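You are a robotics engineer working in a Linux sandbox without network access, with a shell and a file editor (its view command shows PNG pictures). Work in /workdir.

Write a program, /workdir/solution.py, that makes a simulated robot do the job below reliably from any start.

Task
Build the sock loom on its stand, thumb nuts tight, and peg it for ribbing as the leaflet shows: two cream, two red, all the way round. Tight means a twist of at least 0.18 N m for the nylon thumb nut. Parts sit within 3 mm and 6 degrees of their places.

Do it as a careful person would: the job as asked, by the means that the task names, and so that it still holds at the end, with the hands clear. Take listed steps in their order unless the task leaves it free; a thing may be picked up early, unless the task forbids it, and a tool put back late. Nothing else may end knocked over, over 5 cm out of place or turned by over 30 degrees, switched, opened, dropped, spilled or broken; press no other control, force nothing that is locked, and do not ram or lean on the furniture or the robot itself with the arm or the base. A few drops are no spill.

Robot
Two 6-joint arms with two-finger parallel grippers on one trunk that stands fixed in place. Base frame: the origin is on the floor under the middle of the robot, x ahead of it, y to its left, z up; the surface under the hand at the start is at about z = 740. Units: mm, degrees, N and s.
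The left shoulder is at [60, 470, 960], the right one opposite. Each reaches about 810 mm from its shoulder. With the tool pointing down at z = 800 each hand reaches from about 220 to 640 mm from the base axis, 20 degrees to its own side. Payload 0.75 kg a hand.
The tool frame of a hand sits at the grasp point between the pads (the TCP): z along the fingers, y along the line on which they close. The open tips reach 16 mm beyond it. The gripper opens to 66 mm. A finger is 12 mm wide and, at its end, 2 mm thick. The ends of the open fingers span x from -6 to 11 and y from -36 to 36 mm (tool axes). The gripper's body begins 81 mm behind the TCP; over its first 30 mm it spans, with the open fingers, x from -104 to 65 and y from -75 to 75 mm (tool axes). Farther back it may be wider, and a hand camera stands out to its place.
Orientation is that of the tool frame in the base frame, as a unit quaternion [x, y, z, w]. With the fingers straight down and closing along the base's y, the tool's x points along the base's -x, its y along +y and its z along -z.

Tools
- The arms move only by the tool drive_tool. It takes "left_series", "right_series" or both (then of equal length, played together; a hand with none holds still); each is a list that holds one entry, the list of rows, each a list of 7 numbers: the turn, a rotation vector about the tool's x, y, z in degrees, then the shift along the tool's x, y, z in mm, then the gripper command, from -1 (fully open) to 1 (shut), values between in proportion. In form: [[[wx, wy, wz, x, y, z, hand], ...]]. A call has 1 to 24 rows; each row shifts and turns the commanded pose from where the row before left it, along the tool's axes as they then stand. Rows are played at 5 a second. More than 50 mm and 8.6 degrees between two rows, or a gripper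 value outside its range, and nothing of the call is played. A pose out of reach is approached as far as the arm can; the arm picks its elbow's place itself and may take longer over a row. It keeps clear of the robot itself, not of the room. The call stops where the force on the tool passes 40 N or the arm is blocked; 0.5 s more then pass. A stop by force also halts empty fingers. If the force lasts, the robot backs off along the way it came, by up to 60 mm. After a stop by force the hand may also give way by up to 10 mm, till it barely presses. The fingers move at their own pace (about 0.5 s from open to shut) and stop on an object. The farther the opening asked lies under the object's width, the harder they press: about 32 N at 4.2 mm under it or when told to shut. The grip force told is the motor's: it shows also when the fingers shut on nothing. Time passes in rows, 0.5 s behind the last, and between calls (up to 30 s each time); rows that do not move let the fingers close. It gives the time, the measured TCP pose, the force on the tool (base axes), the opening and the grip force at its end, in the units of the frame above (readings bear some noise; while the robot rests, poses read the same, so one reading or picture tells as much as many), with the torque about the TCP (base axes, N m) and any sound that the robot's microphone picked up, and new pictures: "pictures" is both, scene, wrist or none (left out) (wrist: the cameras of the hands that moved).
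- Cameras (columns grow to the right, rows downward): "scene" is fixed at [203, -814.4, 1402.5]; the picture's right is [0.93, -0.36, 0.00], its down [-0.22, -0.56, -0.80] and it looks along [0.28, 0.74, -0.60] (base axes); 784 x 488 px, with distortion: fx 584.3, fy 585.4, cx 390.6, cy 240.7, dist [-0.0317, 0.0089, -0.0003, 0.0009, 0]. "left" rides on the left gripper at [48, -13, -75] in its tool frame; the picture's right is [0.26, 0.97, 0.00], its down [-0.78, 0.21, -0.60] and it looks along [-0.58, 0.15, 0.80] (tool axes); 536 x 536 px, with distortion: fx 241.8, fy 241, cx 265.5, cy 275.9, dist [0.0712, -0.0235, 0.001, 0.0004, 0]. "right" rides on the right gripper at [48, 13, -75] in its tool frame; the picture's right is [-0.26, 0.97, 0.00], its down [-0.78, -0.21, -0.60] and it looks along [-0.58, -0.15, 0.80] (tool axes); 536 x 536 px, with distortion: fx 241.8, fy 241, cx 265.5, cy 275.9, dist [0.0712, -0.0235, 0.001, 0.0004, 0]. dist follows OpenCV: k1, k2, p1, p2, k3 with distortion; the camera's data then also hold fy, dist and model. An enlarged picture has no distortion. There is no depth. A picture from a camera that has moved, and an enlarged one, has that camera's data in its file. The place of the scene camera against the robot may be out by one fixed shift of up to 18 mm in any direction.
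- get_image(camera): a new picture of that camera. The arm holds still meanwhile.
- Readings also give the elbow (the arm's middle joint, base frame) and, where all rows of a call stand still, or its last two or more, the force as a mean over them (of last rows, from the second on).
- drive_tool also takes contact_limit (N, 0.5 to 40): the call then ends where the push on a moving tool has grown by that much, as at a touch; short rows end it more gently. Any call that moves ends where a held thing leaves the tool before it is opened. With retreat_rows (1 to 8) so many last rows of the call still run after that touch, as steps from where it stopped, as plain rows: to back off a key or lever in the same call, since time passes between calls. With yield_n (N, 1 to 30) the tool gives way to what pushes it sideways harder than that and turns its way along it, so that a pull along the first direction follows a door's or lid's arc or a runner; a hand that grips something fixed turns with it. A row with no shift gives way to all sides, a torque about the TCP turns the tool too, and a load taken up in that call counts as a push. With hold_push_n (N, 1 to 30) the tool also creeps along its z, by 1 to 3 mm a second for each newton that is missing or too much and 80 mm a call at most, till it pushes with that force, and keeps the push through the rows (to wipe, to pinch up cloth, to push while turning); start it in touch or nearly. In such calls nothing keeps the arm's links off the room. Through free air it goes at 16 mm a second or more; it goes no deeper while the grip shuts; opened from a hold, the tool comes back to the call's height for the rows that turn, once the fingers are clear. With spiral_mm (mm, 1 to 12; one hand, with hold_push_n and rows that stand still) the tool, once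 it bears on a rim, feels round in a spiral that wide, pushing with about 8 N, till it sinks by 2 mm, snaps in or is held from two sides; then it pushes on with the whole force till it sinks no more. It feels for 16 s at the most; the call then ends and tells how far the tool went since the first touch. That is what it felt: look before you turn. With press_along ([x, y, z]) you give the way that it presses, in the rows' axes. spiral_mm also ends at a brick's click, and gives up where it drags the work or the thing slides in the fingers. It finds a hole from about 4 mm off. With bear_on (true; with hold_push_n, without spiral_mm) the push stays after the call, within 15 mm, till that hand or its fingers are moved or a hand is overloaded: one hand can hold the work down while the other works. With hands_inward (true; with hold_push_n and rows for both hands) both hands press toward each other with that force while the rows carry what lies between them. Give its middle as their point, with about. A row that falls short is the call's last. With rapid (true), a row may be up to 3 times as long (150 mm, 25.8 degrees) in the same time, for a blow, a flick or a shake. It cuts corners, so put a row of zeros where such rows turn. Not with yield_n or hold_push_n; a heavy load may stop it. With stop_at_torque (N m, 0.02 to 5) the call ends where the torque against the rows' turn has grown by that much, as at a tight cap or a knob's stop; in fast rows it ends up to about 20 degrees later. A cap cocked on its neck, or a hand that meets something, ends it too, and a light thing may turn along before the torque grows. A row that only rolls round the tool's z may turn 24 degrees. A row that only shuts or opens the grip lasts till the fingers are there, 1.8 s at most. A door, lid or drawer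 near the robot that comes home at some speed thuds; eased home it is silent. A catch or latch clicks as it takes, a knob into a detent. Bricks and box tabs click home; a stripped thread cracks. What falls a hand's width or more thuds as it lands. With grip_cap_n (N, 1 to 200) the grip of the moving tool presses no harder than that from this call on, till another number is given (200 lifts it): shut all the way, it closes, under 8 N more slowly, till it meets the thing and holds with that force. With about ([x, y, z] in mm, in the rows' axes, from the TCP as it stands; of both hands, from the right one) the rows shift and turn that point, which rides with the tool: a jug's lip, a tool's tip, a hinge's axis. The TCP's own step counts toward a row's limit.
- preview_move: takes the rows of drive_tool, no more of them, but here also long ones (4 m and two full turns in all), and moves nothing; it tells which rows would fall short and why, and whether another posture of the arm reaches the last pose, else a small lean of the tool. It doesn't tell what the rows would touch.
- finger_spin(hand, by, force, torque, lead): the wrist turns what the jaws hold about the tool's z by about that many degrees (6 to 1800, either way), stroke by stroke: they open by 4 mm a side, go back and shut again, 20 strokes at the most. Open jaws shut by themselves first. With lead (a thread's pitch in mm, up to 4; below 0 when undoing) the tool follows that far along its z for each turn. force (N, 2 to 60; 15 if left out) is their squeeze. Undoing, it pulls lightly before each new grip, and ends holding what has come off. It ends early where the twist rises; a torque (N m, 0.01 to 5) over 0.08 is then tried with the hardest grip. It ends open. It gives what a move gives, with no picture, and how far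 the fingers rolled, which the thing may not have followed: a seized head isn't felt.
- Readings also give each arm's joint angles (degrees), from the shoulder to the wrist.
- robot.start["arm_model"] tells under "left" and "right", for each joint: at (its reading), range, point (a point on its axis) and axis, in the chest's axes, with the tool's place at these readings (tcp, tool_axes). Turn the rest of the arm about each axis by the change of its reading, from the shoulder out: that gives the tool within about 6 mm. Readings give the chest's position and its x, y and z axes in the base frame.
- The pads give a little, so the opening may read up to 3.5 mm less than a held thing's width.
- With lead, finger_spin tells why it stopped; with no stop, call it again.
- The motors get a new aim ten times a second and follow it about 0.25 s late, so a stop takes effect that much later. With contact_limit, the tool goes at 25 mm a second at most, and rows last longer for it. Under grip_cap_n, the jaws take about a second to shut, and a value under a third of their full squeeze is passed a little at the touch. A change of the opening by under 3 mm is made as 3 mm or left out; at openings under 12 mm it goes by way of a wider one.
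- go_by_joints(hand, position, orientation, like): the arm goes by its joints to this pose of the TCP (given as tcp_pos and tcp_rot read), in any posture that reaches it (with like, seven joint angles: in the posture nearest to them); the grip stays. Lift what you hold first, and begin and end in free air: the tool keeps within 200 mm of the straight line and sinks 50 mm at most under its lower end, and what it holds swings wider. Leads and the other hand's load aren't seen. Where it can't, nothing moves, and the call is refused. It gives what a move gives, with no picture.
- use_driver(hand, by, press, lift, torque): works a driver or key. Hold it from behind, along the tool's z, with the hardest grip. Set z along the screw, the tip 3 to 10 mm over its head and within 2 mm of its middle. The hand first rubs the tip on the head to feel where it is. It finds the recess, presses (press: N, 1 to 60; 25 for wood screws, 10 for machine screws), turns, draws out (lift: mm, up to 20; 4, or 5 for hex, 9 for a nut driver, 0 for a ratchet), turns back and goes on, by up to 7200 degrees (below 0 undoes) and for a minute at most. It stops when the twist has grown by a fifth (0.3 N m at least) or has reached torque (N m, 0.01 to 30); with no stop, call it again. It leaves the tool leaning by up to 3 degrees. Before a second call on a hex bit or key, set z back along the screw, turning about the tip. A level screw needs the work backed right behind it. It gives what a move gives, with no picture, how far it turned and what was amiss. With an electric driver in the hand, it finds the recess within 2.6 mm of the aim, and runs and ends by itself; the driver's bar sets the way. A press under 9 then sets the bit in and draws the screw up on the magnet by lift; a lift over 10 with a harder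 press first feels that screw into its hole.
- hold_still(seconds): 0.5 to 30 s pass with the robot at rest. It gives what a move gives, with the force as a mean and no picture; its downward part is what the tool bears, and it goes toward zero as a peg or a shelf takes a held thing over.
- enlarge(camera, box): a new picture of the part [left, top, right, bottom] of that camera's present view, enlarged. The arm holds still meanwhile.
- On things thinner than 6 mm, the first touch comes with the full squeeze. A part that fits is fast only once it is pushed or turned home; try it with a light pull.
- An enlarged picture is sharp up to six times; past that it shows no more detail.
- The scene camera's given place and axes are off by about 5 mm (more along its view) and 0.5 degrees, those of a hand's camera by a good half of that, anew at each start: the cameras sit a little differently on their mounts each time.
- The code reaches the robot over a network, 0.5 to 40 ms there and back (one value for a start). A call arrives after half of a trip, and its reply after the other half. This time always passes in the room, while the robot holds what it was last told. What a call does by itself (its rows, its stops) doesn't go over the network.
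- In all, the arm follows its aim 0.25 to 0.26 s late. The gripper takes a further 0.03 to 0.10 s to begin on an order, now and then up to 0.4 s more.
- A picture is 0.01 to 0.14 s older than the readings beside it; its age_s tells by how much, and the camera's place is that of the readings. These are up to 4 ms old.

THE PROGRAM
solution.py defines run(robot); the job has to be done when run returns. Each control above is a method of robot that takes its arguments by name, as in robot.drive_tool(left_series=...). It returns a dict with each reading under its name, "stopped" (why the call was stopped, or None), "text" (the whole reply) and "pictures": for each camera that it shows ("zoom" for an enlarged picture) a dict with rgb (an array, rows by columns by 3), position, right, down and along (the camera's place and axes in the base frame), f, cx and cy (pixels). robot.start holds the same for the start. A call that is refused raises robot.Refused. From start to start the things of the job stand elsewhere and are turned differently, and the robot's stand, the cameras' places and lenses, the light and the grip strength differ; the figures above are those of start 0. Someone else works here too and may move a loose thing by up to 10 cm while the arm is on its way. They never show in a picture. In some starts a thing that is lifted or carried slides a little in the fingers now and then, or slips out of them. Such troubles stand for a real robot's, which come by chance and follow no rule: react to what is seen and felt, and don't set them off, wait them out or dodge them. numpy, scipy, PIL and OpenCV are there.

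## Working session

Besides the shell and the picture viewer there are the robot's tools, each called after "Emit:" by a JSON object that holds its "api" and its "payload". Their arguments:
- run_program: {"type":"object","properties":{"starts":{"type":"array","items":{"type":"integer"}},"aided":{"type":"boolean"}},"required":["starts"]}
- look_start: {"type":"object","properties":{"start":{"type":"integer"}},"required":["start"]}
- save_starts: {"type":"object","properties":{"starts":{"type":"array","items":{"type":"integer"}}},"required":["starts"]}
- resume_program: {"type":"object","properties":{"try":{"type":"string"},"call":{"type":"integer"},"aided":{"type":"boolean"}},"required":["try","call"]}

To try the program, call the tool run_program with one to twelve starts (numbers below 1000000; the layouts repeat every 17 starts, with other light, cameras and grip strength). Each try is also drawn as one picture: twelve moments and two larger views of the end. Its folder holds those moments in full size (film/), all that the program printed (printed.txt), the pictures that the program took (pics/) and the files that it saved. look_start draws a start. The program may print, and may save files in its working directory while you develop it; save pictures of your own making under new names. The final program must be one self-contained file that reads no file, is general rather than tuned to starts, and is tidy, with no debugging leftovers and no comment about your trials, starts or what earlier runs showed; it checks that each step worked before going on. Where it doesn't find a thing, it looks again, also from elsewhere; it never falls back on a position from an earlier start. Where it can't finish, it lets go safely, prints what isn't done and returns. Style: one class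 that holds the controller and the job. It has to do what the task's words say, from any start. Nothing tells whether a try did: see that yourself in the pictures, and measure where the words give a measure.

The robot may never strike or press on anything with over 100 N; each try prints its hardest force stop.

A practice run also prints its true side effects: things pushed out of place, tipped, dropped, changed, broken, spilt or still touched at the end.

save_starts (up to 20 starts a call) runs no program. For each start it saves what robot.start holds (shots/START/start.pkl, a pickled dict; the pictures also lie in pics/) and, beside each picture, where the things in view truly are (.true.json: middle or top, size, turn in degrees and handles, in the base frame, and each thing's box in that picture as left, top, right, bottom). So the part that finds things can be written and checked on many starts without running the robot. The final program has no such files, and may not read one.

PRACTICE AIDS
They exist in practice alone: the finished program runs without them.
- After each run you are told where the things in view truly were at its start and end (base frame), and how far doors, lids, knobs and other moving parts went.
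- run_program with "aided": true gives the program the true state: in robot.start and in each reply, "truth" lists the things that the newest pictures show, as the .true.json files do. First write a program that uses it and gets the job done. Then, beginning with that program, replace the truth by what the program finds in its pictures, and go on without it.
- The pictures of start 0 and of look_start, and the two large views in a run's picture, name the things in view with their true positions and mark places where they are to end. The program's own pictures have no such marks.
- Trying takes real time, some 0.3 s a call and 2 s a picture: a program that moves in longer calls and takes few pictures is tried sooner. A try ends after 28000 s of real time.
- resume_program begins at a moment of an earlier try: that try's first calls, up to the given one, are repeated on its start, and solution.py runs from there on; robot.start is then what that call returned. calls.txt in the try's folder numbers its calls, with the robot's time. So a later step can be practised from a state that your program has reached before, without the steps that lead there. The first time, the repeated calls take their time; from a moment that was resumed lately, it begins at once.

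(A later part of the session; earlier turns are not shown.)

```bash
cd /workdir; cat src/a_head.py src/b_shapes.py src/c_see.py
```

```text
"""Builds the sock loom on its stand and pegs it for ribbing.

Lengths are in mm and angles in degrees.  A pose is a 4 x 4 matrix in the base
frame.  A part's own frame sits under its middle, z up, y along its length.
"""
from types import SimpleNamespace

import cv2
import numpy as np
from scipy.optimize import least_squares
from scipy.spatial.transform import Rotation

# ---------------------------------------------------------------- poses


def turn(axis, angle):
    """The pose (or poses) turned about axis 0, 1 or 2."""
    a = np.radians(angle)
    i, j = (axis + 1) % 3, (axis + 2) % 3
    pose = np.zeros(np.shape(a) + (4, 4)) + np.eye(4)
    pose[..., i, i] = pose[..., j, j] = np.cos(a)
    pose[..., j, i], pose[..., i, j] = np.sin(a), -np.sin(a)
    return pose


def shift(x=0.0, y=0.0, z=0.0):
    """The pose (or poses) shifted by x, y and z."""
    step = np.stack(np.broadcast_arrays(x, y, z), -1)
    pose = np.zeros(step.shape[:-1] + (4, 4)) + np.eye(4)
    pose[..., :3, 3] = step
    return pose


def nudged(pose, change):
    """The pose shifted, and turned about its own origin, along the outer axes."""
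    new = pose.copy()
    new[:3, :3] = Rotation.from_rotvec(change[3:], degrees=True).as_matrix() @ pose[:3, :3]
    new[:3, 3] += change[:3]
    return new


def change_between(old, new):
    """The shift and the rotation vector that nudge one pose into the other."""
    spin = Rotation.from_matrix(new[..., :3, :3] @ np.swapaxes(old[..., :3, :3], -1, -2))
    return np.concatenate([new[..., :3, 3] - old[..., :3, 3], spin.as_rotvec(degrees=True)], -1)


def carried(pose, points):
    """Points of a frame, told in the frame outside it."""
    return np.asarray(points, float) @ np.swapaxes(pose[..., :3, :3], -1, -2) + pose[..., None, :3, 3]


def heading(pose):
    return np.degrees(np.arctan2(pose[1, 0], pose[0, 0]))


def lean(pose):
    return np.degrees(np.arccos(np.clip(pose[2, 2], -1, 1)))


def levelled(pose):
    return shift(*pose[:3, 3]) @ turn(2, heading(pose))


inv = np.linalg.inv

# ---------------------------------------------------------------- the arms

SIDE = {"left": -1.0, "right": 1.0}
SHOULDER = {"left": np.array([60.0, 470.0, 960.0]), "right": np.array([60.0, -470.0, 960.0])}
UPPER_ARM, ELBOW_OFFSET, FOREARM, HAND = 300.0, 59.55, 300.0, 199.8
JOINT_RANGE = np.array([[-170, -100, 6, -170, -100, -170], [170, 68, 174, 170, 123, 170]])
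DOWN = turn(1, 180)


def forward(hand, q):
    """The tool's pose and the elbow's place at the joint angles q."""
    q, side = np.moveaxis(q, -1, 0), SIDE[hand]
    elbow = (shift(*SHOULDER[hand]) @ turn(2, side * q[0]) @ turn(1, q[1])
             @ shift(ELBOW_OFFSET, 0, UPPER_ARM))
    wrist = elbow @ turn(1, q[2] - 90) @ shift(FOREARM) @ turn(0, side * q[3]) @ turn(1, q[4])
    return wrist @ turn(0, side * q[5]) @ shift(HAND) @ turn(1, 90), elbow[..., :3, 3]


def backward(hand, pose):
    """The joint angles for a pose of the tool, NaN where it is out of reach."""
    side, upper = SIDE[hand], np.hypot(UPPER_ARM, ELBOW_OFFSET)
    x, y, z = np.moveaxis(pose[..., :3, 3] - HAND * pose[..., :3, 2] - SHOULDER[hand], -1, 0)
    span, rise = np.sqrt(x * x + y * y + z * z), np.degrees(np.arctan2(z, np.hypot(x, y)))
    with np.errstate(invalid="ignore"):
        above = np.degrees(np.arccos((upper ** 2 + span ** 2 - FOREARM ** 2) / (2 * upper * span)))
        below = np.degrees(np.arccos((FOREARM ** 2 + span ** 2 - upper ** 2) / (2 * FOREARM * span)))
    swing = np.degrees(np.arctan2(y, x))
    pitch = 90 - rise - above - np.degrees(np.arctan2(ELBOW_OFFSET, UPPER_ARM))
    m = turn(1, rise - below) @ turn(2, -swing) @ pose @ turn(1, -90)
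    wrist = np.degrees([side * np.arctan2(m[..., 1, 0], -m[..., 2, 0]),
                        np.arccos(np.clip(m[..., 0, 0], -1, 1)),
                        side * np.arctan2(m[..., 0, 1], m[..., 0, 2])])
    return np.stack([side * swing, pitch, below - rise - pitch + 90, *wrist], -1)


def jacobian(hand, q):
    """How the tool shifts and turns for a degree of each joint."""
    return change_between(forward(hand, q)[0], forward(hand, q + 0.01 * np.eye(6))[0]).T / 0.01


def read_pose(reply, hand):
    pose = shift(*reply[hand + "_tcp_pos"])
    pose[:3, :3] = Rotation.from_quat(reply[hand + "_tcp_rot"]).as_matrix()
    return pose


def read_joints(reply, hand):
    """The joint angles, sharpened by the readings of the tool and the elbow."""
    q = np.array(reply[hand + "_joint angles"], float)[[0, 1, 3, 4, 5, 6]]
    tool, elbow = forward(hand, q)
    weight = np.repeat([17, 28, 17, 33], [3, 3, 3, 6])
    slope = np.vstack([jacobian(hand, q), (forward(hand, q + 0.01 * np.eye(6))[1] - elbow).T / 0.01, np.eye(6)])
    miss = np.r_[change_between(tool, read_pose(reply, hand)), reply[hand + "_elbow"] - elbow, np.zeros(6)]
    return q + np.linalg.lstsq(slope * weight[:, None], miss * weight, rcond=None)[0]


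def camera_pose(picture):
    u, _, vt = np.linalg.svd(np.array([picture["right"], picture["down"], picture["along"]], float).T)
    pose = shift(*picture["position"])
    pose[:3, :3] = u @ vt
    return pose


def finger_corners(width):
    """The corners of the two fingers in the tool's frame."""
    levels = ((15.5, -1.2, 9.2, 2.2), (-16, -12.5, 15.5, 15.5), (-55, -30, 30, 23), (-80, -30, 15, 23))
    one = np.array([(x, width / 2 + u, z) for z, back, front, thick in levels
                    for x in (back, front) for u in (0, thick)])
    return one, one * [1, -1, 1]

# ---------------------------------------------------------------- the parts' shapes

TABLE, MAT = 740.0, 749.0


def line(a, b):
    """Points along an edge, each with the edge's direction."""
    a, b = np.array(a, float), np.array(b, float)
    length = np.linalg.norm(b - a)
    count = max(2, int(length / 2.5))
    return np.c_[a + np.outer((np.arange(count) + 0.5) / count, b - a), np.tile((b - a) / length, (count, 1))]


def ring(x, y, z, radius, count=20):
    a = np.arange(count) * 2 * np.pi / count
    return np.c_[x + radius * np.cos(a), y + radius * np.sin(a), z + 0 * a, -np.sin(a), np.cos(a), 0 * a]


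def frame(x, y0, y1, z):
    """The four edges of a level rectangle."""
    corners = [(-x, y0, z), (x, y0, z), (x, y1, z), (-x, y1, z)]
    return np.vstack([line(corners[i - 1], corners[i]) for i in range(4)])


def posts(x, y, z0, z1):
    """The four upright edges at plus and minus x and y."""
    return np.vstack([line((a, b, z0), (a, b, z1)) for a in (-x, x) for b in (-y, y)])


def block(x, y0, y1, z):
    return (-x, y0, 0), (x, y1, z)


def wooden(name, level, edges, boxes, holes=(), half_turn=True):
    """A part made of boxes; it is sought by its edges and holes at the given level."""
    solids = [np.stack(np.meshgrid(*np.transpose(box)), -1).reshape(-1, 3) for box in boxes]
    return SimpleNamespace(name=name, level=level, edges=np.vstack(edges + [ring(x, y, level, r) for x, y, r in holes]),
                           holes=np.array(holes, float), boxes=np.array(boxes, float), solids=solids, profile=None,
                           half_turn=half_turn)


def turned(name, profile, rims, boxes, lying):
    """A round part given by its (height, radius) profile, the rims that show on it, and its pose when it lies."""
    solid = np.vstack([ring(0, 0, z, radius, 12)[:, :3] for z, radius in profile])
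    return SimpleNamespace(name=name, profile=np.array(profile, float), rims=rims, boxes=np.array(boxes, float),
                           solids=[solid], lying=lying)


STAND = wooden(
    "stand", 18,
    [frame(91.7, -114.5, 114.5, 18), frame(91.7, -114.5, 114.5, 0.4), frame(85.6, -103.5, 103.5, 25),
     frame(75.6, 46.7, 92.9, 25), frame(75.6, -92.9, -46.7, 25)],
    [block(91.7, -114.5, 114.5, 18), block(85.6, -46.7, 46.7, 25), block(85.6, 92.9, 103.5, 25),
     block(85.6, -103.5, -92.9, 25), ((75.6, -103.5, 0), (85.6, 103.5, 25)), ((-85.6, -103.5, 0), (-75.6, 103.5, 25))])
BAR = wooden(
    "cross bar", 29,
    [frame(22, -75, -47.5, 29), frame(22, -24.5, 24.5, 29), frame(22, 47.5, 75, 29), frame(22, -75, 75, 0),
     frame(22, 24.5, 47.5, 10), frame(22, -47.5, -24.5, 10), posts(22, 75, 0, 29), posts(22, 47.5, 10, 29),
     posts(22, 24.5, 10, 29), ring(-6, 36, 39, 2.2, 8), ring(-6, -36, 39, 2.2, 8)],
    [block(22, -75, 75, 10), block(22, -75, -47.5, 29), block(22, -24.5, 24.5, 29), block(22, 47.5, 75, 29),
     ((-9, 33, 0), (-3, 39, 39)), ((-9, -39, 0), (-3, -33, 39))],
    [(12, 12, 4.15), (12, -12, 4.15)], half_turn=False)
RAIL = wooden(
    "rail", 20, [frame(11, -112, 112, 20), frame(11, -112, 112, 0), posts(11, 112, 0, 20)],
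    [block(11, -112, 112, 20)], [(0, y, 4.15) for y in (-36, -12, 12, 36)] + [(0, y, 3.7) for y in (-76, 76)])
HOLDER = wooden(
    "peg holder", 20, [frame(38, -110, 110, 20), frame(38, -110, 110, 0), posts(38, 110, 0, 20)],
    [block(38, -110, 110, 20)], [(x, y, 4.3) for x in (-19, 19) for y in range(-90, 91, 36)])
PEG = turned("peg", [(0, 2.9), (1.3, 4), (14, 4), (14, 6), (44, 6), (46, 7), (50, 7), (53, 4.5)], (7,),
             [((-6, -6, 0), (6, 6, 53))], shift(z=6.5) @ turn(1, 88.2) @ shift(z=-29))
NUT = turned("thumb nut", [(0, 7.5), (5, 7.5), (5, 12.6), (16, 12.5), (16, 3.7), (15.1, 3.25)], (0, 2, 3, 5),
             [((-11, -11, 0), (11, 11, 16))], shift(z=12.8) @ turn(1, 90) @ shift(z=-9))
TENON = 14.0


def make_part(shape, pose, colour=None):
    return SimpleNamespace(shape=shape, pose=pose, colour=colour)


def joined(parts):
    """Wooden parts as one shape in the frame of the first."""
    edges, boxes = [], []
    for part in parts:
        local = inv(parts[0].pose) @ part.pose
        edges.append(np.c_[carried(local, part.shape.edges[:, :3]), part.shape.edges[:, 3:] @ local[:3, :3].T])
        boxes += [np.sort(carried(local, box), axis=0) + [[0.4], [-0.4]] for box in part.shape.boxes]
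    return wooden("loom", 18, edges, boxes)


def round_outline(shape, eye):
    """The edges that a round part shows to an eye in its own frame."""
    profile, away, bearing = shape.profile, np.hypot(*eye[:2]), np.arctan2(eye[1], eye[0])
    edges = []
    for (z0, r0), (z1, r1) in zip(profile, profile[1:]):
        graze = (r0 + (r1 - r0) * (eye[2] - z0) / (z1 - z0)) / away if z1 - z0 > 2.5 else 1
        for angle in bearing + np.array([-1, 1]) * np.arccos(graze) if abs(graze) < 1 else ():
            out = np.array([np.cos(angle), np.sin(angle), 0])
            edges.append(line(out * r0 + [0, 0, z0], out * r1 + [0, 0, z1]))
    faces = np.diff(np.vstack([(0, 0), profile, (profile[-1, 0], 0)]), axis=0)
    for i, (z, radius) in enumerate(profile):
        rim = ring(0, 0, z, radius, 28)
        sight = eye - rim[:, :3]
        outward = (sight[:, :2] * rim[:, :2]).sum(1) / radius
        below, above = (outward * rise - sight[:, 2] * widening > 0 for rise, widening in faces[i:i + 2])
        edges.append(rim[below | above if i in shape.rims else below != above])
    edges = np.vstack(edges)
    sight = eye - edges[:, :3]
    sight /= np.linalg.norm(sight, axis=1, keepdims=True)
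    ray = edges[:, None, :3] + sight[:, None] * np.arange(0.8, 50, 0.8)[:, None]
    body = np.interp(ray[..., 2], profile[:, 0] + 1e-6 * np.arange(len(profile)), profile[:, 1], left=0, right=0)
    return edges[~(np.hypot(ray[..., 0], ray[..., 1]) < body - 0.15).any(1)]


def screened(points, eye, boxes, swell, nearest=0.0):
    """Which points the boxes hide from the eye; with nearest far below 0, boxes behind them count too."""
    sight = (eye - points)[:, None] + 1e-9
    a, b = (boxes[:, 0] - swell - points[:, None]) / sight, (boxes[:, 1] + swell - points[:, None]) / sight
    return (np.maximum(a, b).min(2) > np.maximum(np.minimum(a, b).max(2), nearest)).any(1)

# ---------------------------------------------------------------- seeing


def make_view(picture, camera, tool, width):
    """A picture with its camera's pose and masks of what the fingers leave free: beyond them, and between them."""
    view = SimpleNamespace(rgb=picture["rgb"], camera=camera, f=picture["f"],
                           centre=np.array([picture["cx"], picture["cy"]]), outlines_only=False, likeness={})
    view.tone = cv2.GaussianBlur(view.rgb.astype(np.float32) + 25, (0, 0), 0.8)
    view.free = np.zeros(view.rgb.shape[:2], np.uint8)
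    view.free[4:-4, 4:-4] = 1
    fingers = [project(view, carried(tool, corners))[0].astype(np.int32) for corners in finger_corners(width)]
    near = fingers[0 if (inv(tool) @ camera)[1, 3] > 0 else 1]
    view.between = cv2.fillConvexPoly(view.free.copy(), cv2.convexHull(near[:8]), 0)
    for hull in map(cv2.convexHull, fingers):
        cv2.fillConvexPoly(view.free, hull, 0)
        cv2.polylines(view.free, [hull], True, 0, int(view.f / 20))
    return view


def altered(view, **changes):
    return SimpleNamespace(**{**vars(view), **changes})


def against_mat(view):
    """The view reduced to what is green and what is not, in which parts show their outlines only."""
    green = 1 + 0.3 * np.tanh((np.log(view.tone[..., 1] / view.tone[..., 0]) + 0.08) / 0.12)
    return altered(view, tone=np.dstack([green] * 3), outlines_only=True)


def project(view, points):
    """The pixels and the depths of points."""
    seen = (points - view.camera[:3, 3]) @ view.camera[:3, :3]
    depth = np.maximum(seen[..., 2], 5)
    return seen[..., :2] / depth[..., None] * view.f + view.centre, depth


def sample(image, pixels, how=cv2.INTER_LINEAR):
    return cv2.remap(image, pixels.astype(np.float32), None, how)


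def shown_points(view, points, pixels, others):
    """Which of the points neither the fingers nor the other parts hide."""
    shown = np.flatnonzero(sample(view.free, pixels[None], cv2.INTER_NEAREST)[0])
    for other in others if len(shown) else ():
        local = carried(inv(other.pose), np.vstack([points[shown], view.camera[:3, 3]]))
        shown = shown[~screened(local[:-1], local[-1], other.shape.boxes, 0.7)]
    return shown


def visible_edges(view, shape, pose, others):
    """The part's edge points that the view shows: places, pixels, normals and depths."""
    eye = carried(inv(pose), [view.camera[:3, 3]])[0]
    if shape.profile is None:
        edges = shape.edges[~screened(shape.edges[:, :3], eye, shape.boxes, -0.1, -9.0 * view.outlines_only)]
    else:
        edges = round_outline(shape, eye)
    points = carried(pose, edges[:, :3])
    pixels, depth = project(view, points)
    along = project(view, points + 0.1 * edges[:, 3:] @ pose[:3, :3].T)[0] - pixels
    normals = along[:, ::-1] * [-1, 1] / (np.linalg.norm(along, axis=1, keepdims=True) + 1e-9)
    shown = shown_points(view, points, pixels, others)
    return points[shown], pixels[shown], normals[shown], depth[shown]


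def edge_offsets(view, pixels, normals, reach):
    """How far along each normal the picture's likeliest edge lies, and its contrast."""
    span = float(reach.max())
    steps = np.arange(-span - 1.5, span + 1.6, 0.5)
    lines = pixels[:, None] + normals[:, None] * steps[:, None]
    beside = (normals[:, ::-1] * [1.5, -1.5])[:, None]
    tone = sum(sample(view.tone, lines + k * beside) for k in (-1, 0, 1)) / 3
    slope, level, steps = tone[:, 2:] - tone[:, :-2], tone[:, 2:-2] + 1e-3, steps[2:-2]
    before, here, after = (np.linalg.norm(part / level, axis=2) for part in (slope[:, :-2], slope[:, 1:-1], slope[:, 2:]))
    peak = (here >= after) & (here > before) & (abs(steps) <= reach[:, None])
    merit = peak * np.sqrt(np.minimum(here, 0.3)) * np.exp(-(steps / reach[:, None]) ** 2)
    best = np.arange(len(pixels)), merit.argmax(1)
    bend = np.minimum(before[best] - 2 * here[best] + after[best], -1e-9)
    return steps[best[1]] + 0.25 * (before[best] - after[best]) / bend, here[best] * peak[best]


def fit(shape, start, views, doubt, others=(), reaches=(5, 3, 2, 1.2, 0.7)):
    """Lays a part's edges on those of the pictures.

    doubt tells how far the pose may be off, along and about each axis; reaches tell
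    how far to seek the edges, pass by pass.  Gives the pose, the share of the edges that
    were found, their number, and the information that the pictures hold on the pose.
    """
    prior = np.diag(1 / np.square(doubt, dtype=float))
    result = SimpleNamespace(pose=start, share=0.0, count=0, information=np.zeros((6, 6)))
    for reach in reaches:
        rows = []
        for view in views:
            points, pixels, normals, depth = visible_edges(view, shape, result.pose, others)
            if len(points):
                scale = view.f / depth
                pull = np.c_[normals, -((pixels - view.centre) * normals).sum(1) / view.f] * scale[:, None]
                pull = pull @ view.camera[:3, :3].T
                wide = np.clip(reach * scale, 2, 40)
                rows.append(np.c_[pull, np.radians(np.cross(points - result.pose[:3, 3], pull)),
                                  np.transpose(edge_offsets(view, pixels, normals, wide)), wide, scale])
        if not rows:
            return SimpleNamespace(pose=start, share=0.0, count=0, information=np.zeros((6, 6)))
        rows = np.vstack(rows)
        slope, (offset, contrast, wide, scale) = rows[:, :6], rows[:, 6:].T
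        trust = np.clip(contrast / 0.06, 0, 1) * (contrast > 0.02)
        change, drift = np.zeros(6), change_between(start, result.pose)
        for width in (0.6, 0.4, 0.3, 0.25):
            weight = trust / (1 + ((offset - slope @ change) / (width * wide)) ** 2) ** 2
            information = slope.T @ (slope * weight[:, None])
            change = np.linalg.solve(information + prior, slope.T @ (weight * offset) - prior @ drift)
        found = (abs(offset - slope @ change) < np.maximum(1, 0.3 * scale)) & (contrast > 0.02)
        result = SimpleNamespace(pose=nudged(result.pose, change), share=found.mean(), count=found.sum(),
                                 information=information)
    return result


def plan_view(view, image, area, level, step):
    """A picture as seen from straight above on a level plane, and where it shows that plane."""
    x, y = np.meshgrid(np.arange(area[0], area[1], step), np.arange(area[2], area[3], step))
    pixels = project(view, np.stack([x, y, np.full(x.shape, level)], -1))[0]
    return sample(image, pixels), sample(view.free, pixels, cv2.INTER_NEAREST).astype(np.float32)


def edge_directions(views, area, level, step):
    """The direction of the edges on a level plane, as the cosine and sine of twice its angle."""
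    total, count = 0, 0
    for view in views:
        tone, shown = plan_view(view, np.log(view.tone), area, level, step)
        shown = cv2.erode(shown, np.ones((5, 5)))[..., None]
        gx, gy = cv2.Sobel(tone, -1, 1, 0) / (8 * step), cv2.Sobel(tone, -1, 0, 1) / (8 * step)
        doubled = np.stack([(gx * gx - gy * gy).sum(2), (2 * gx * gy).sum(2)], -1)
        total = total + shown * doubled / ((gx * gx + gy * gy).sum(2, keepdims=True) + 0.06 ** 2)
        count = count + shown
    return total / np.maximum(count, 1)


def peaks(score, count, apart):
    """The best places of a map of scores, some cells apart."""
    score = score.copy()
    for _ in range(count):
        row, column = np.unravel_index(score.argmax(), score.shape)
        yield row, column, score[row, column]
        cv2.circle(score, (int(column), int(row)), int(apart), float(score.min()), -1)


def wooden_candidates(shape, views, area, floor, count, step=1.5, headings=None):
    """Poses in which a wooden part's top outline and holes match the pictures best."""
    field = edge_directions(views, area, floor + shape.level, step)
    top = shape.edges[(shape.edges[:, 2] == shape.level) & (shape.edges[:, 5] == 0)]
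    half = int(np.linalg.norm(top[:, :2], axis=1).max() / step) + 3
    if headings is None:
        headings = np.arange(0, 180 if shape.half_turn else 360, 2.0)
    best, best_heading = np.full(field.shape[:2], -1, np.float32), np.zeros(field.shape[:2])
    for angle in headings:
        spin = turn(2, angle)[:2, :2]
        cells = np.round(top[:, :2] @ spin.T / step).astype(int) + half
        c, s = (top[:, 3:5] @ spin.T).T
        kernel = np.zeros((2 * half + 1, 2 * half + 1, 2), np.float32)
        np.add.at(kernel, (cells[:, 1], cells[:, 0]), np.c_[s * s - c * c, -2 * s * c] / len(top))
        score = sum(cv2.filter2D(field[..., k], -1, kernel[..., k], borderType=cv2.BORDER_CONSTANT) for k in (0, 1))
        best_heading[score > best] = angle
        best = np.maximum(best, score)
    return [(shift(area[0] + column * step, area[2] + row * step, floor) @ turn(2, best_heading[row, column]), score)
            for row, column, score in peaks(best, count, 6 / step)]
```

```bash
cd /workdir; cat src/d_find.py src/e_plan.py
```

```text
# ---------------------------------------------------------------- finding the parts

TINTS = {"cream": (0.24, 0.05), "white": (0.18, 0.17)}
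MAP_AREA = (60, 860, -720, 760)
PLATFORM_EDGE, PLATFORM_TOP = 165, 950


def tint(rgb):
    """Red and blue against green, which shade leaves alone."""
    tone = np.log(cv2.GaussianBlur(rgb.astype(np.float32), (0, 0), 0.8) + 6)
    return tone[..., ::2] - tone[..., 1:2]


def likeness(view, colour):
    """How like that colour each pixel is, from 0 to 1, judged against the mat."""
    if colour not in view.likeness:
        against = tint(view.rgb) - view.mat_tint
        if colour == "red":
            view.likeness[colour] = np.clip((against[..., 0] - 0.8) / 0.4, 0, 1)
        else:
            off = (against - np.float32(TINTS[colour])) / np.float32([0.11, 0.12])
            view.likeness[colour] = (np.clip(1.5 - (off * off).sum(2), 0, 1)
                                     * np.clip((view.tone[..., 1] - 67) / 23, 0, 1))
    return view.likeness[colour]


def disc(radius):
    reach = np.arange(-int(radius), int(radius) + 1)
    return np.uint8(np.hypot(*np.meshgrid(reach, reach)) <= radius)


def cells(points):
    """The rows and columns of points on a height map, which has a cell for each mm."""
    low, high = np.array(MAP_AREA[::2]), np.array(MAP_AREA[1::2])
    index = (np.clip(points[..., :2], low, high - 1) - low + 0.5).astype(int)
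    return index[..., 1], index[..., 0]


def ground_map(views, level, step=4):
    """The heights of the table, the mat and what stands around it, and the area in which parts may lie."""
    plans = [plan_view(view, tint(view.rgb) - view.mat_tint, MAP_AREA, level, step) for view in views]
    stack = np.ma.array([plan for plan, _ in plans], mask=[np.dstack([shown == 0] * 2) for _, shown in plans])
    colour = np.ma.median(stack, axis=0)
    shown, colour = ~colour.mask[..., 0], colour.filled(9)
    green = cv2.morphologyEx(np.uint8(np.linalg.norm(colour, axis=2) < 0.17), cv2.MORPH_OPEN, disc(2))
    outlines = cv2.findContours(green, cv2.RETR_EXTERNAL, cv2.CHAIN_APPROX_NONE)[0]
    corners = cv2.boxPoints(cv2.minAreaRect(max(outlines, key=cv2.contourArea)))
    mat = cv2.fillConvexPoly(np.zeros_like(green), np.int32(corners.round()), 1)
    (front, right), (back, left) = corners.min(0), corners.max(0)
    table = np.median(colour[(cv2.dilate(mat, disc(7)) > cv2.dilate(mat, disc(2))) & shown], axis=0)
    foreign = np.uint8(shown & (mat == 0) & (np.linalg.norm(colour - table, axis=2) > 0.22))
    foreign[:, :int(front) + 12] = 0
    foreign = cv2.morphologyEx(cv2.morphologyEx(foreign, cv2.MORPH_OPEN, disc(4)), cv2.MORPH_CLOSE, disc(20))
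    behind = np.cumsum(np.maximum.accumulate(foreign, axis=1), axis=1) * step
    beside = (np.arange(len(mat)) < right) | (np.arange(len(mat)) > left)
    tall = np.where(beside[:, None], 60 * foreign, np.minimum(2.2 * behind + 15 * (behind > 0), 260))
    heights = cv2.resize(np.float32(level - (MAT - TABLE) + tall), None, None, step, step, cv2.INTER_NEAREST)
    cv2.fillConvexPoly(heights, np.int32(corners * step), level)
    heights[:, :PLATFORM_EDGE - MAP_AREA[0]] = PLATFORM_TOP
    area = step * np.array([front - 6, back + 30, right - 35, left + 35]) + np.repeat(MAP_AREA[::2], 2)
    return heights, area


def height_map(ground, parts):
    """The ground with the parts on it."""
    heights = np.zeros_like(ground)
    solids = [carried(part.pose, solid) for part in parts for solid in part.shape.solids]
    for solid in sorted(solids, key=lambda corners: corners[:, 2].max()):
        hull = cv2.convexHull(np.int32(np.transpose(cells(solid)[::-1])))
        cv2.fillConvexPoly(heights, hull, float(solid[:, 2].max()))
    return np.maximum(heights, ground)


def overlap(part, others):
    """Whether the part would share room with one of the others."""
    low, high = part.shape.boxes[0]
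    spine = carried(part.pose, np.linspace(low, high, 30) * [0, part.shape.profile is None, 1])
    for other in others:
        local = carried(inv(other.pose), spine)[:, None]
        if ((local > other.shape.boxes[:, 0] - [2, 2, -2]) & (local < other.shape.boxes[:, 1] + [2, 2, -2])).all(2).sum() > 9:
            return True
    return False


def colour_map(views, colour, area, levels, step):
    """How much of the colour all views agree to see at those levels over each place."""
    total, count = 0, 0
    for view in views:
        for level in levels:
            value, shown = plan_view(view, likeness(view, colour), area, level, step)
            total, count = total + value * shown, count + shown
    return total / np.maximum(count, 1.5 * len(levels))


def patch_scores(image, length, width, angle, step):
    """How well a rounded patch of that size stands out from what surrounds it."""
    half = int((length / 2 + 12) / step)
    x, y = np.meshgrid(*[np.arange(-half, half + 1) * step] * 2)
    along, across = np.tensordot(turn(2, -angle)[:2, :2], [x, y], 1)
    outside = np.hypot(np.maximum(abs(along) - (length - width) / 2, 0), across) - width / 2
    patch, rim = outside < -1, (outside > 3) & (outside < 9)
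    return cv2.filter2D(image, -1, np.float32(patch / patch.sum() - rim / rim.sum()))


def round_candidates(shape, colour, views, area, heights, count, step=1.5):
    """Places where a round part of that colour may stand or lie, each with the poses that it may have there."""
    places = np.stack(np.meshgrid(np.arange(area[0], area[1], step), np.arange(area[2], area[3], step)), -1)
    floor, angles = heights[cells(places)], np.arange(0, 180, 10)
    if shape is PEG:
        standing = patch_scores(colour_map(views, colour, area, [floor + 20, floor + 28, floor + 36], step), 11, 11, 0, step)
        flat = colour_map(views, colour, area, [floor + 6], step)
        lying = np.array([patch_scores(flat, 46, 11, angle, step) for angle in angles])
    else:
        standing = patch_scores(colour_map(views, colour, area, [floor + 14], step), 25, 25, 0, step)
    for row, column, score in peaks(standing, count + 8, 10 / step):
        spot = shift(*places[row, column], floor[row, column])
        if score > 0.25 and shape is PEG:
            yield [spot, shift(z=-TENON) @ spot]
        elif score > 0.35:
            yield [spot] + [spot @ turn(2, angle) @ NUT.lying for angle in range(0, 360, 30)]
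    for row, column, score in peaks(lying.max(0), 5, 14 / step) if shape is PEG else ():
        spot = shift(*places[row, column], floor[row, column]) @ turn(2, angles[lying[:, row, column].argmax()])
        if score > 0.45:
            yield [spot @ turn(2, end) @ shift(along) @ PEG.lying for end in (0, 180) for along in (-4, 2)]


def colour_share(part, views, others):
    """How much of the round part's body has its colour in the views."""
    body = carried(part.pose, [(0, 0, z) for z in range(17, 51, 3)] if part.shape is PEG else ring(0, 0, 13, 8, 12)[:, :3])
    values = []
    for view in views:
        pixels = project(view, body)[0]
        values += [sample(likeness(view, part.colour), pixels[None])[0, shown_points(view, body, pixels, others)]]
    values = np.concatenate(values)
    return values.mean() if len(values) else 0.0


def resting_fit(part, views, others, doubt=(4, 4, 1.5), reaches=(3, 2, 1, 0.7)):
    """Fits a part that rests on something level."""
    upright = part.shape.profile is not None and lean(part.pose) < 30
    return fit(part.shape, part.pose, views, [*doubt, 0.7, 0.7, 0.01 if upright else 10], others, reaches)


def nearby(parts, pose, distance):
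    return [part for part in parts if np.linalg.norm(part.pose[:2, 3] - pose[:2, 3]) < distance]


def find_wooden(shape, count, views, area, level, known):
    """Up to that many wooden parts of one shape that are not yet known."""
    found = []
    for floor in (level, level - (MAT - TABLE), level + 25):
        if len(found) < count:
            headings = np.arange(0, 180 if shape.half_turn else 360, 3.0)
            for pose, _ in wooden_candidates(shape, views, area, floor, 3 * count + 3, 2, headings):
                if len(found) < count and not overlap(make_part(shape, pose), known + found):
                    seen = fit(shape, pose, views, [5, 5, 3, 2, 2, 3], known + found, (4, 2.5, 1.5, 1))
                    if seen.share > 0.65 and seen.count > 150:
                        found.append(make_part(shape, seen.pose))
    return found


def find_round(shape, colour, views, area, ground, known, count):
    """Pegs or nuts of one colour that are not yet known, the surest first."""
    wood = [part for part in known if part.shape.profile is None]
    found = []
    for poses in round_candidates(shape, colour, views, area, height_map(ground, wood), count):
        middle = carried(poses[0], shape.boxes[0]).mean(0)[None]
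        close = [view for view in views if sample(view.free, project(view, middle)[0][None], cv2.INTER_NEAREST)[0, 0]]
        if len(close) < 2 or ground[cells(middle[0])] > MAT + 15:
            continue
        others = nearby(known, poses[0], 170)
        poses = [pose for pose in poses if pose[2, 3] > ground[cells(middle[0])] - 4]
        rough = [resting_fit(make_part(shape, pose), close, others, reaches=(4, 2)) for pose in poses]
        seen = resting_fit(make_part(shape, max(rough, key=lambda result: result.share).pose), close, others, (3, 3, 3))
        part = make_part(shape, seen.pose, colour)
        part.marks = seen.share, colour_share(part, close, others), seen.count
        found.append(part)
    return sorted(found, key=lambda part: -part.marks[0] * part.marks[1])


def best_fit(shape, starts, views, doubt, others=()):
    """The best of the fits from several starting poses; a good one ends the search."""
    fits = []
    for start in starts:
        fits.append(fit(shape, start, views, doubt, others, (4, 2.5, 1.5, 1, 0.7)))
        if fits[-1].share > 0.85:
            break
    return max(fits, key=lambda result: result.share)


def locate(part, views, others, doubt):
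    """Finds a resting part again, up to some mm from where it was."""
    starts = [shift(x, y) @ part.pose for x, y in ((0, 0), (5, 0), (-5, 0), (0, 5), (0, -5), (6, 6), (-6, 6), (6, -6), (-6, -6))]
    if part.shape.profile is not None and lean(part.pose) < 30:
        doubt = (*doubt[:5], 0.01)
    return best_fit(part.shape, starts, views, doubt, nearby(others, part.pose, 250))

# ---------------------------------------------------------------- choosing grips

HOVER = 60.0
MARGINS, MARGIN_COSTS = (1.5, 3, 5, 8), np.array([np.inf, 9, 3.5, 1, 0])
MOVE_COST = 8.0


def grip(height, tilt, cost=0.0, along=0.0, yaw=0.0, tip=6.5):
    """The tool's pose in a part's frame, with the pads' point that lies tip mm from their ends at that height."""
    return shift(0, along, height) @ turn(2, yaw) @ turn(1, -tilt) @ DOWN @ shift(-3.5, 0, tip - 15.5), cost


def handling(shape, width, gap, entry, spins, grips):
    """Adds to a shape how it is held: its width between the pads, the room that the open pads leave,
    how high over its seat it meets the first rim, the turns that leave it alike, and its grips."""
    shape.width, shape.opening, shape.entry, shape.spins = width, width + 2 * gap, entry, turn(2, spins)
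    shape.grips, shape.grip_costs = (np.array(column) for column in zip(*grips))


TILTS, ROUND = (0, 15, 30, 45), np.arange(0, 360, 10)
handling(BAR, 44, 7, 7, [0], [grip(20, sign * tilt, abs(along) / 20, along, yaw) for tilt in TILTS
                              for sign in (1, -1) for along in (-14, 0, 14) for yaw in (90, -90)])
handling(RAIL, 22, 5, 29, [0, 180], [grip(11, sign * tilt, abs(along) / 20, along, 90) for tilt in TILTS
                                     for sign in (1, -1) for along in (-32, -16, 0, 16, 32)])
handling(PEG, 14, 4, 14, ROUND, [grip(height, tilt, cost) for tilt in TILTS for height, cost in ((41, 0), (47, 1.5))]
         + [grip(42, 45, 1.5, tip=3)] + [grip(32, tilt, 1, tip=4.5) for tilt in (-90, 90)]
         + [grip(30, tilt, 1.5, tip=3.5) for tilt in (-120, 120)] + [grip(30, tilt, 2, tip=3) for tilt in (-135, 135)])
handling(NUT, 25, 5, 9, ROUND, [grip(11.5, tilt) for tilt in (*TILTS, 90, -90, 120, -120, 135, -135, 180)])


def lattice(low, high, step=12):
    return np.stack(np.meshgrid(*[np.linspace(a, b, 2 + int((b - a) / step)) for a, b in zip(low, high)]), -1).reshape(-1, 3)


GRIPPER_BODY = np.vstack([lattice((-22, -77, -108), (22, 77, -81)), lattice((46, -26, -99), (68, 26, -77)),
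                          lattice((-98, -22, -125), (-46, 22, -106)), lattice((-106, -22, -150), (-60, 22, -131), 24),
                          lattice((-32, -32, -240), (32, 32, -120), 40)])


def gripper_points(width):
    """Points all over the gripper, in the tool's frame."""
    levels = finger_corners(width)[0].reshape(4, 4, 3)
    finger = np.vstack([lattice(*corners[[0, 3]], 8)[::2] for a, b in zip(levels, levels[1:])
                        for corners in np.linspace(a, b, 6, endpoint=False)])
    return np.vstack([finger, finger * [1, -1, 1], GRIPPER_BODY])


def swollen(heights):
    """The height map with everything on it widened by each of the margins."""
    return [cv2.dilate(heights, disc(margin)) for margin in MARGINS]


def headroom(heights, points):
    return points[..., 2] - heights[cells(points)]


def posture_cost(hand, tools):
    """How awkward these poses of the tool are for the arm; infinite where it can't take them."""
    q = backward(hand, tools)
    fine = np.all((q > [-160, -90, 28, -100, 12, -160]) & (q < [160, 60, 165, 100, 118, 160]), -1)
    return np.where(fine, np.maximum(45 - q[..., 2], 0) / 8 + abs(q[..., 3]) / 60 + abs(q[..., 5]) / 120, np.inf)


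def grip_costs(shape, pose, maps):
    """What it costs to hold a part at that pose, by hand, grip and spin."""
    tools = pose @ shape.spins @ shape.grips[:, None]
    tilt = np.degrees(np.arccos(np.clip(-tools[..., 2, 2], -1, 1)))
    cost = np.array([np.maximum(posture_cost(hand, tools), posture_cost(hand, shift(z=HOVER) @ tools)) for hand in SIDE])
    cost += np.where((tilt < 52) & (abs(tools[..., 2, 1]) < 0.2), (tilt / 28) ** 2 + 10 * abs(tools[..., 2, 1]), np.inf)
    reached = np.isfinite(cost).any(0)
    local = gripper_points(shape.opening)
    points, spare = carried(tools[reached], local), np.interp(-local[:, 2], (-10, 80), (0, 5))
    cost[:, reached] += MARGIN_COSTS[sum((headroom(heights, points) > spare).all(1) for heights in maps)]
    return cost + shape.grip_costs[:, None] / 2


def grip_choices(shape, pose, maps, stroke=0):
    """The least cost and the best spin by hand and grip, such that the part can be turned by stroke steps of spin."""
    cost = grip_costs(shape, pose, maps)
    cost = np.max([np.roll(cost, step, 2) for step in range(stroke + 1)], 0)
    return cost.min(2), cost.argmin(2)


def stroke_lengths(cost):
    """By how many degrees a nut can be turned clockwise from each spin of each grip."""
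    free = np.array([np.roll(np.isfinite(cost), step, -1) for step in range(29)])
    return 10 * (np.logical_and.accumulate(free).sum(0) - 1)


def cheapest_move(part, here, seat, there, extra=0.0):
    """The best move between two sets of grip choices: its cost, its hand, and its grip at both ends."""
    shape, total = part.shape, here[0] + there[0]
    best = np.unravel_index(total.argmin(), total.shape)
    return SimpleNamespace(part=part, seat=seat, cost=total[best] + MOVE_COST + extra, hand=list(SIDE)[best[0]],
                           take=shape.spins[here[1][best]] @ shape.grips[best[1]],
                           leave=shape.spins[there[1][best]] @ shape.grips[best[1]])


def first_move(parts, seat, rests, maps_without):
    """The first move of the cheapest way to bring one of the parts to the seat, with two rests at the most."""
    shape, maps = seat.shape, maps_without(parts)
    there = grip_choices(shape, seat.pose, maps, 6 * (shape is NUT and seat.hosts is not None))
    heres = [(part, grip_choices(shape, part.pose, maps_without([part]))) for part in parts]
    moves = [cheapest_move(part, here, seat, there) for part, here in heres]
    if min(move.cost for move in moves) > 2 * MOVE_COST + 4 and rests:
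        maps = maps_without([])
        between = [grip_choices(shape, rest.pose, maps) for rest in rests]
        tolls = np.array([rest.cost for rest in rests])
        costs = np.array([choices[0].ravel() for choices in between])
        once = (costs + there[0].ravel()).min(1) + MOVE_COST + tolls
        twice = (costs + (costs + once[:, None]).min(0)).min(1) + MOVE_COST + tolls
        moves += [cheapest_move(part, here, rest, choices, onward) for part, here in heres
                  for rest, choices, onward in zip(rests, between, np.minimum(once, twice))]
    return min(moves, key=lambda move: move.cost)
```

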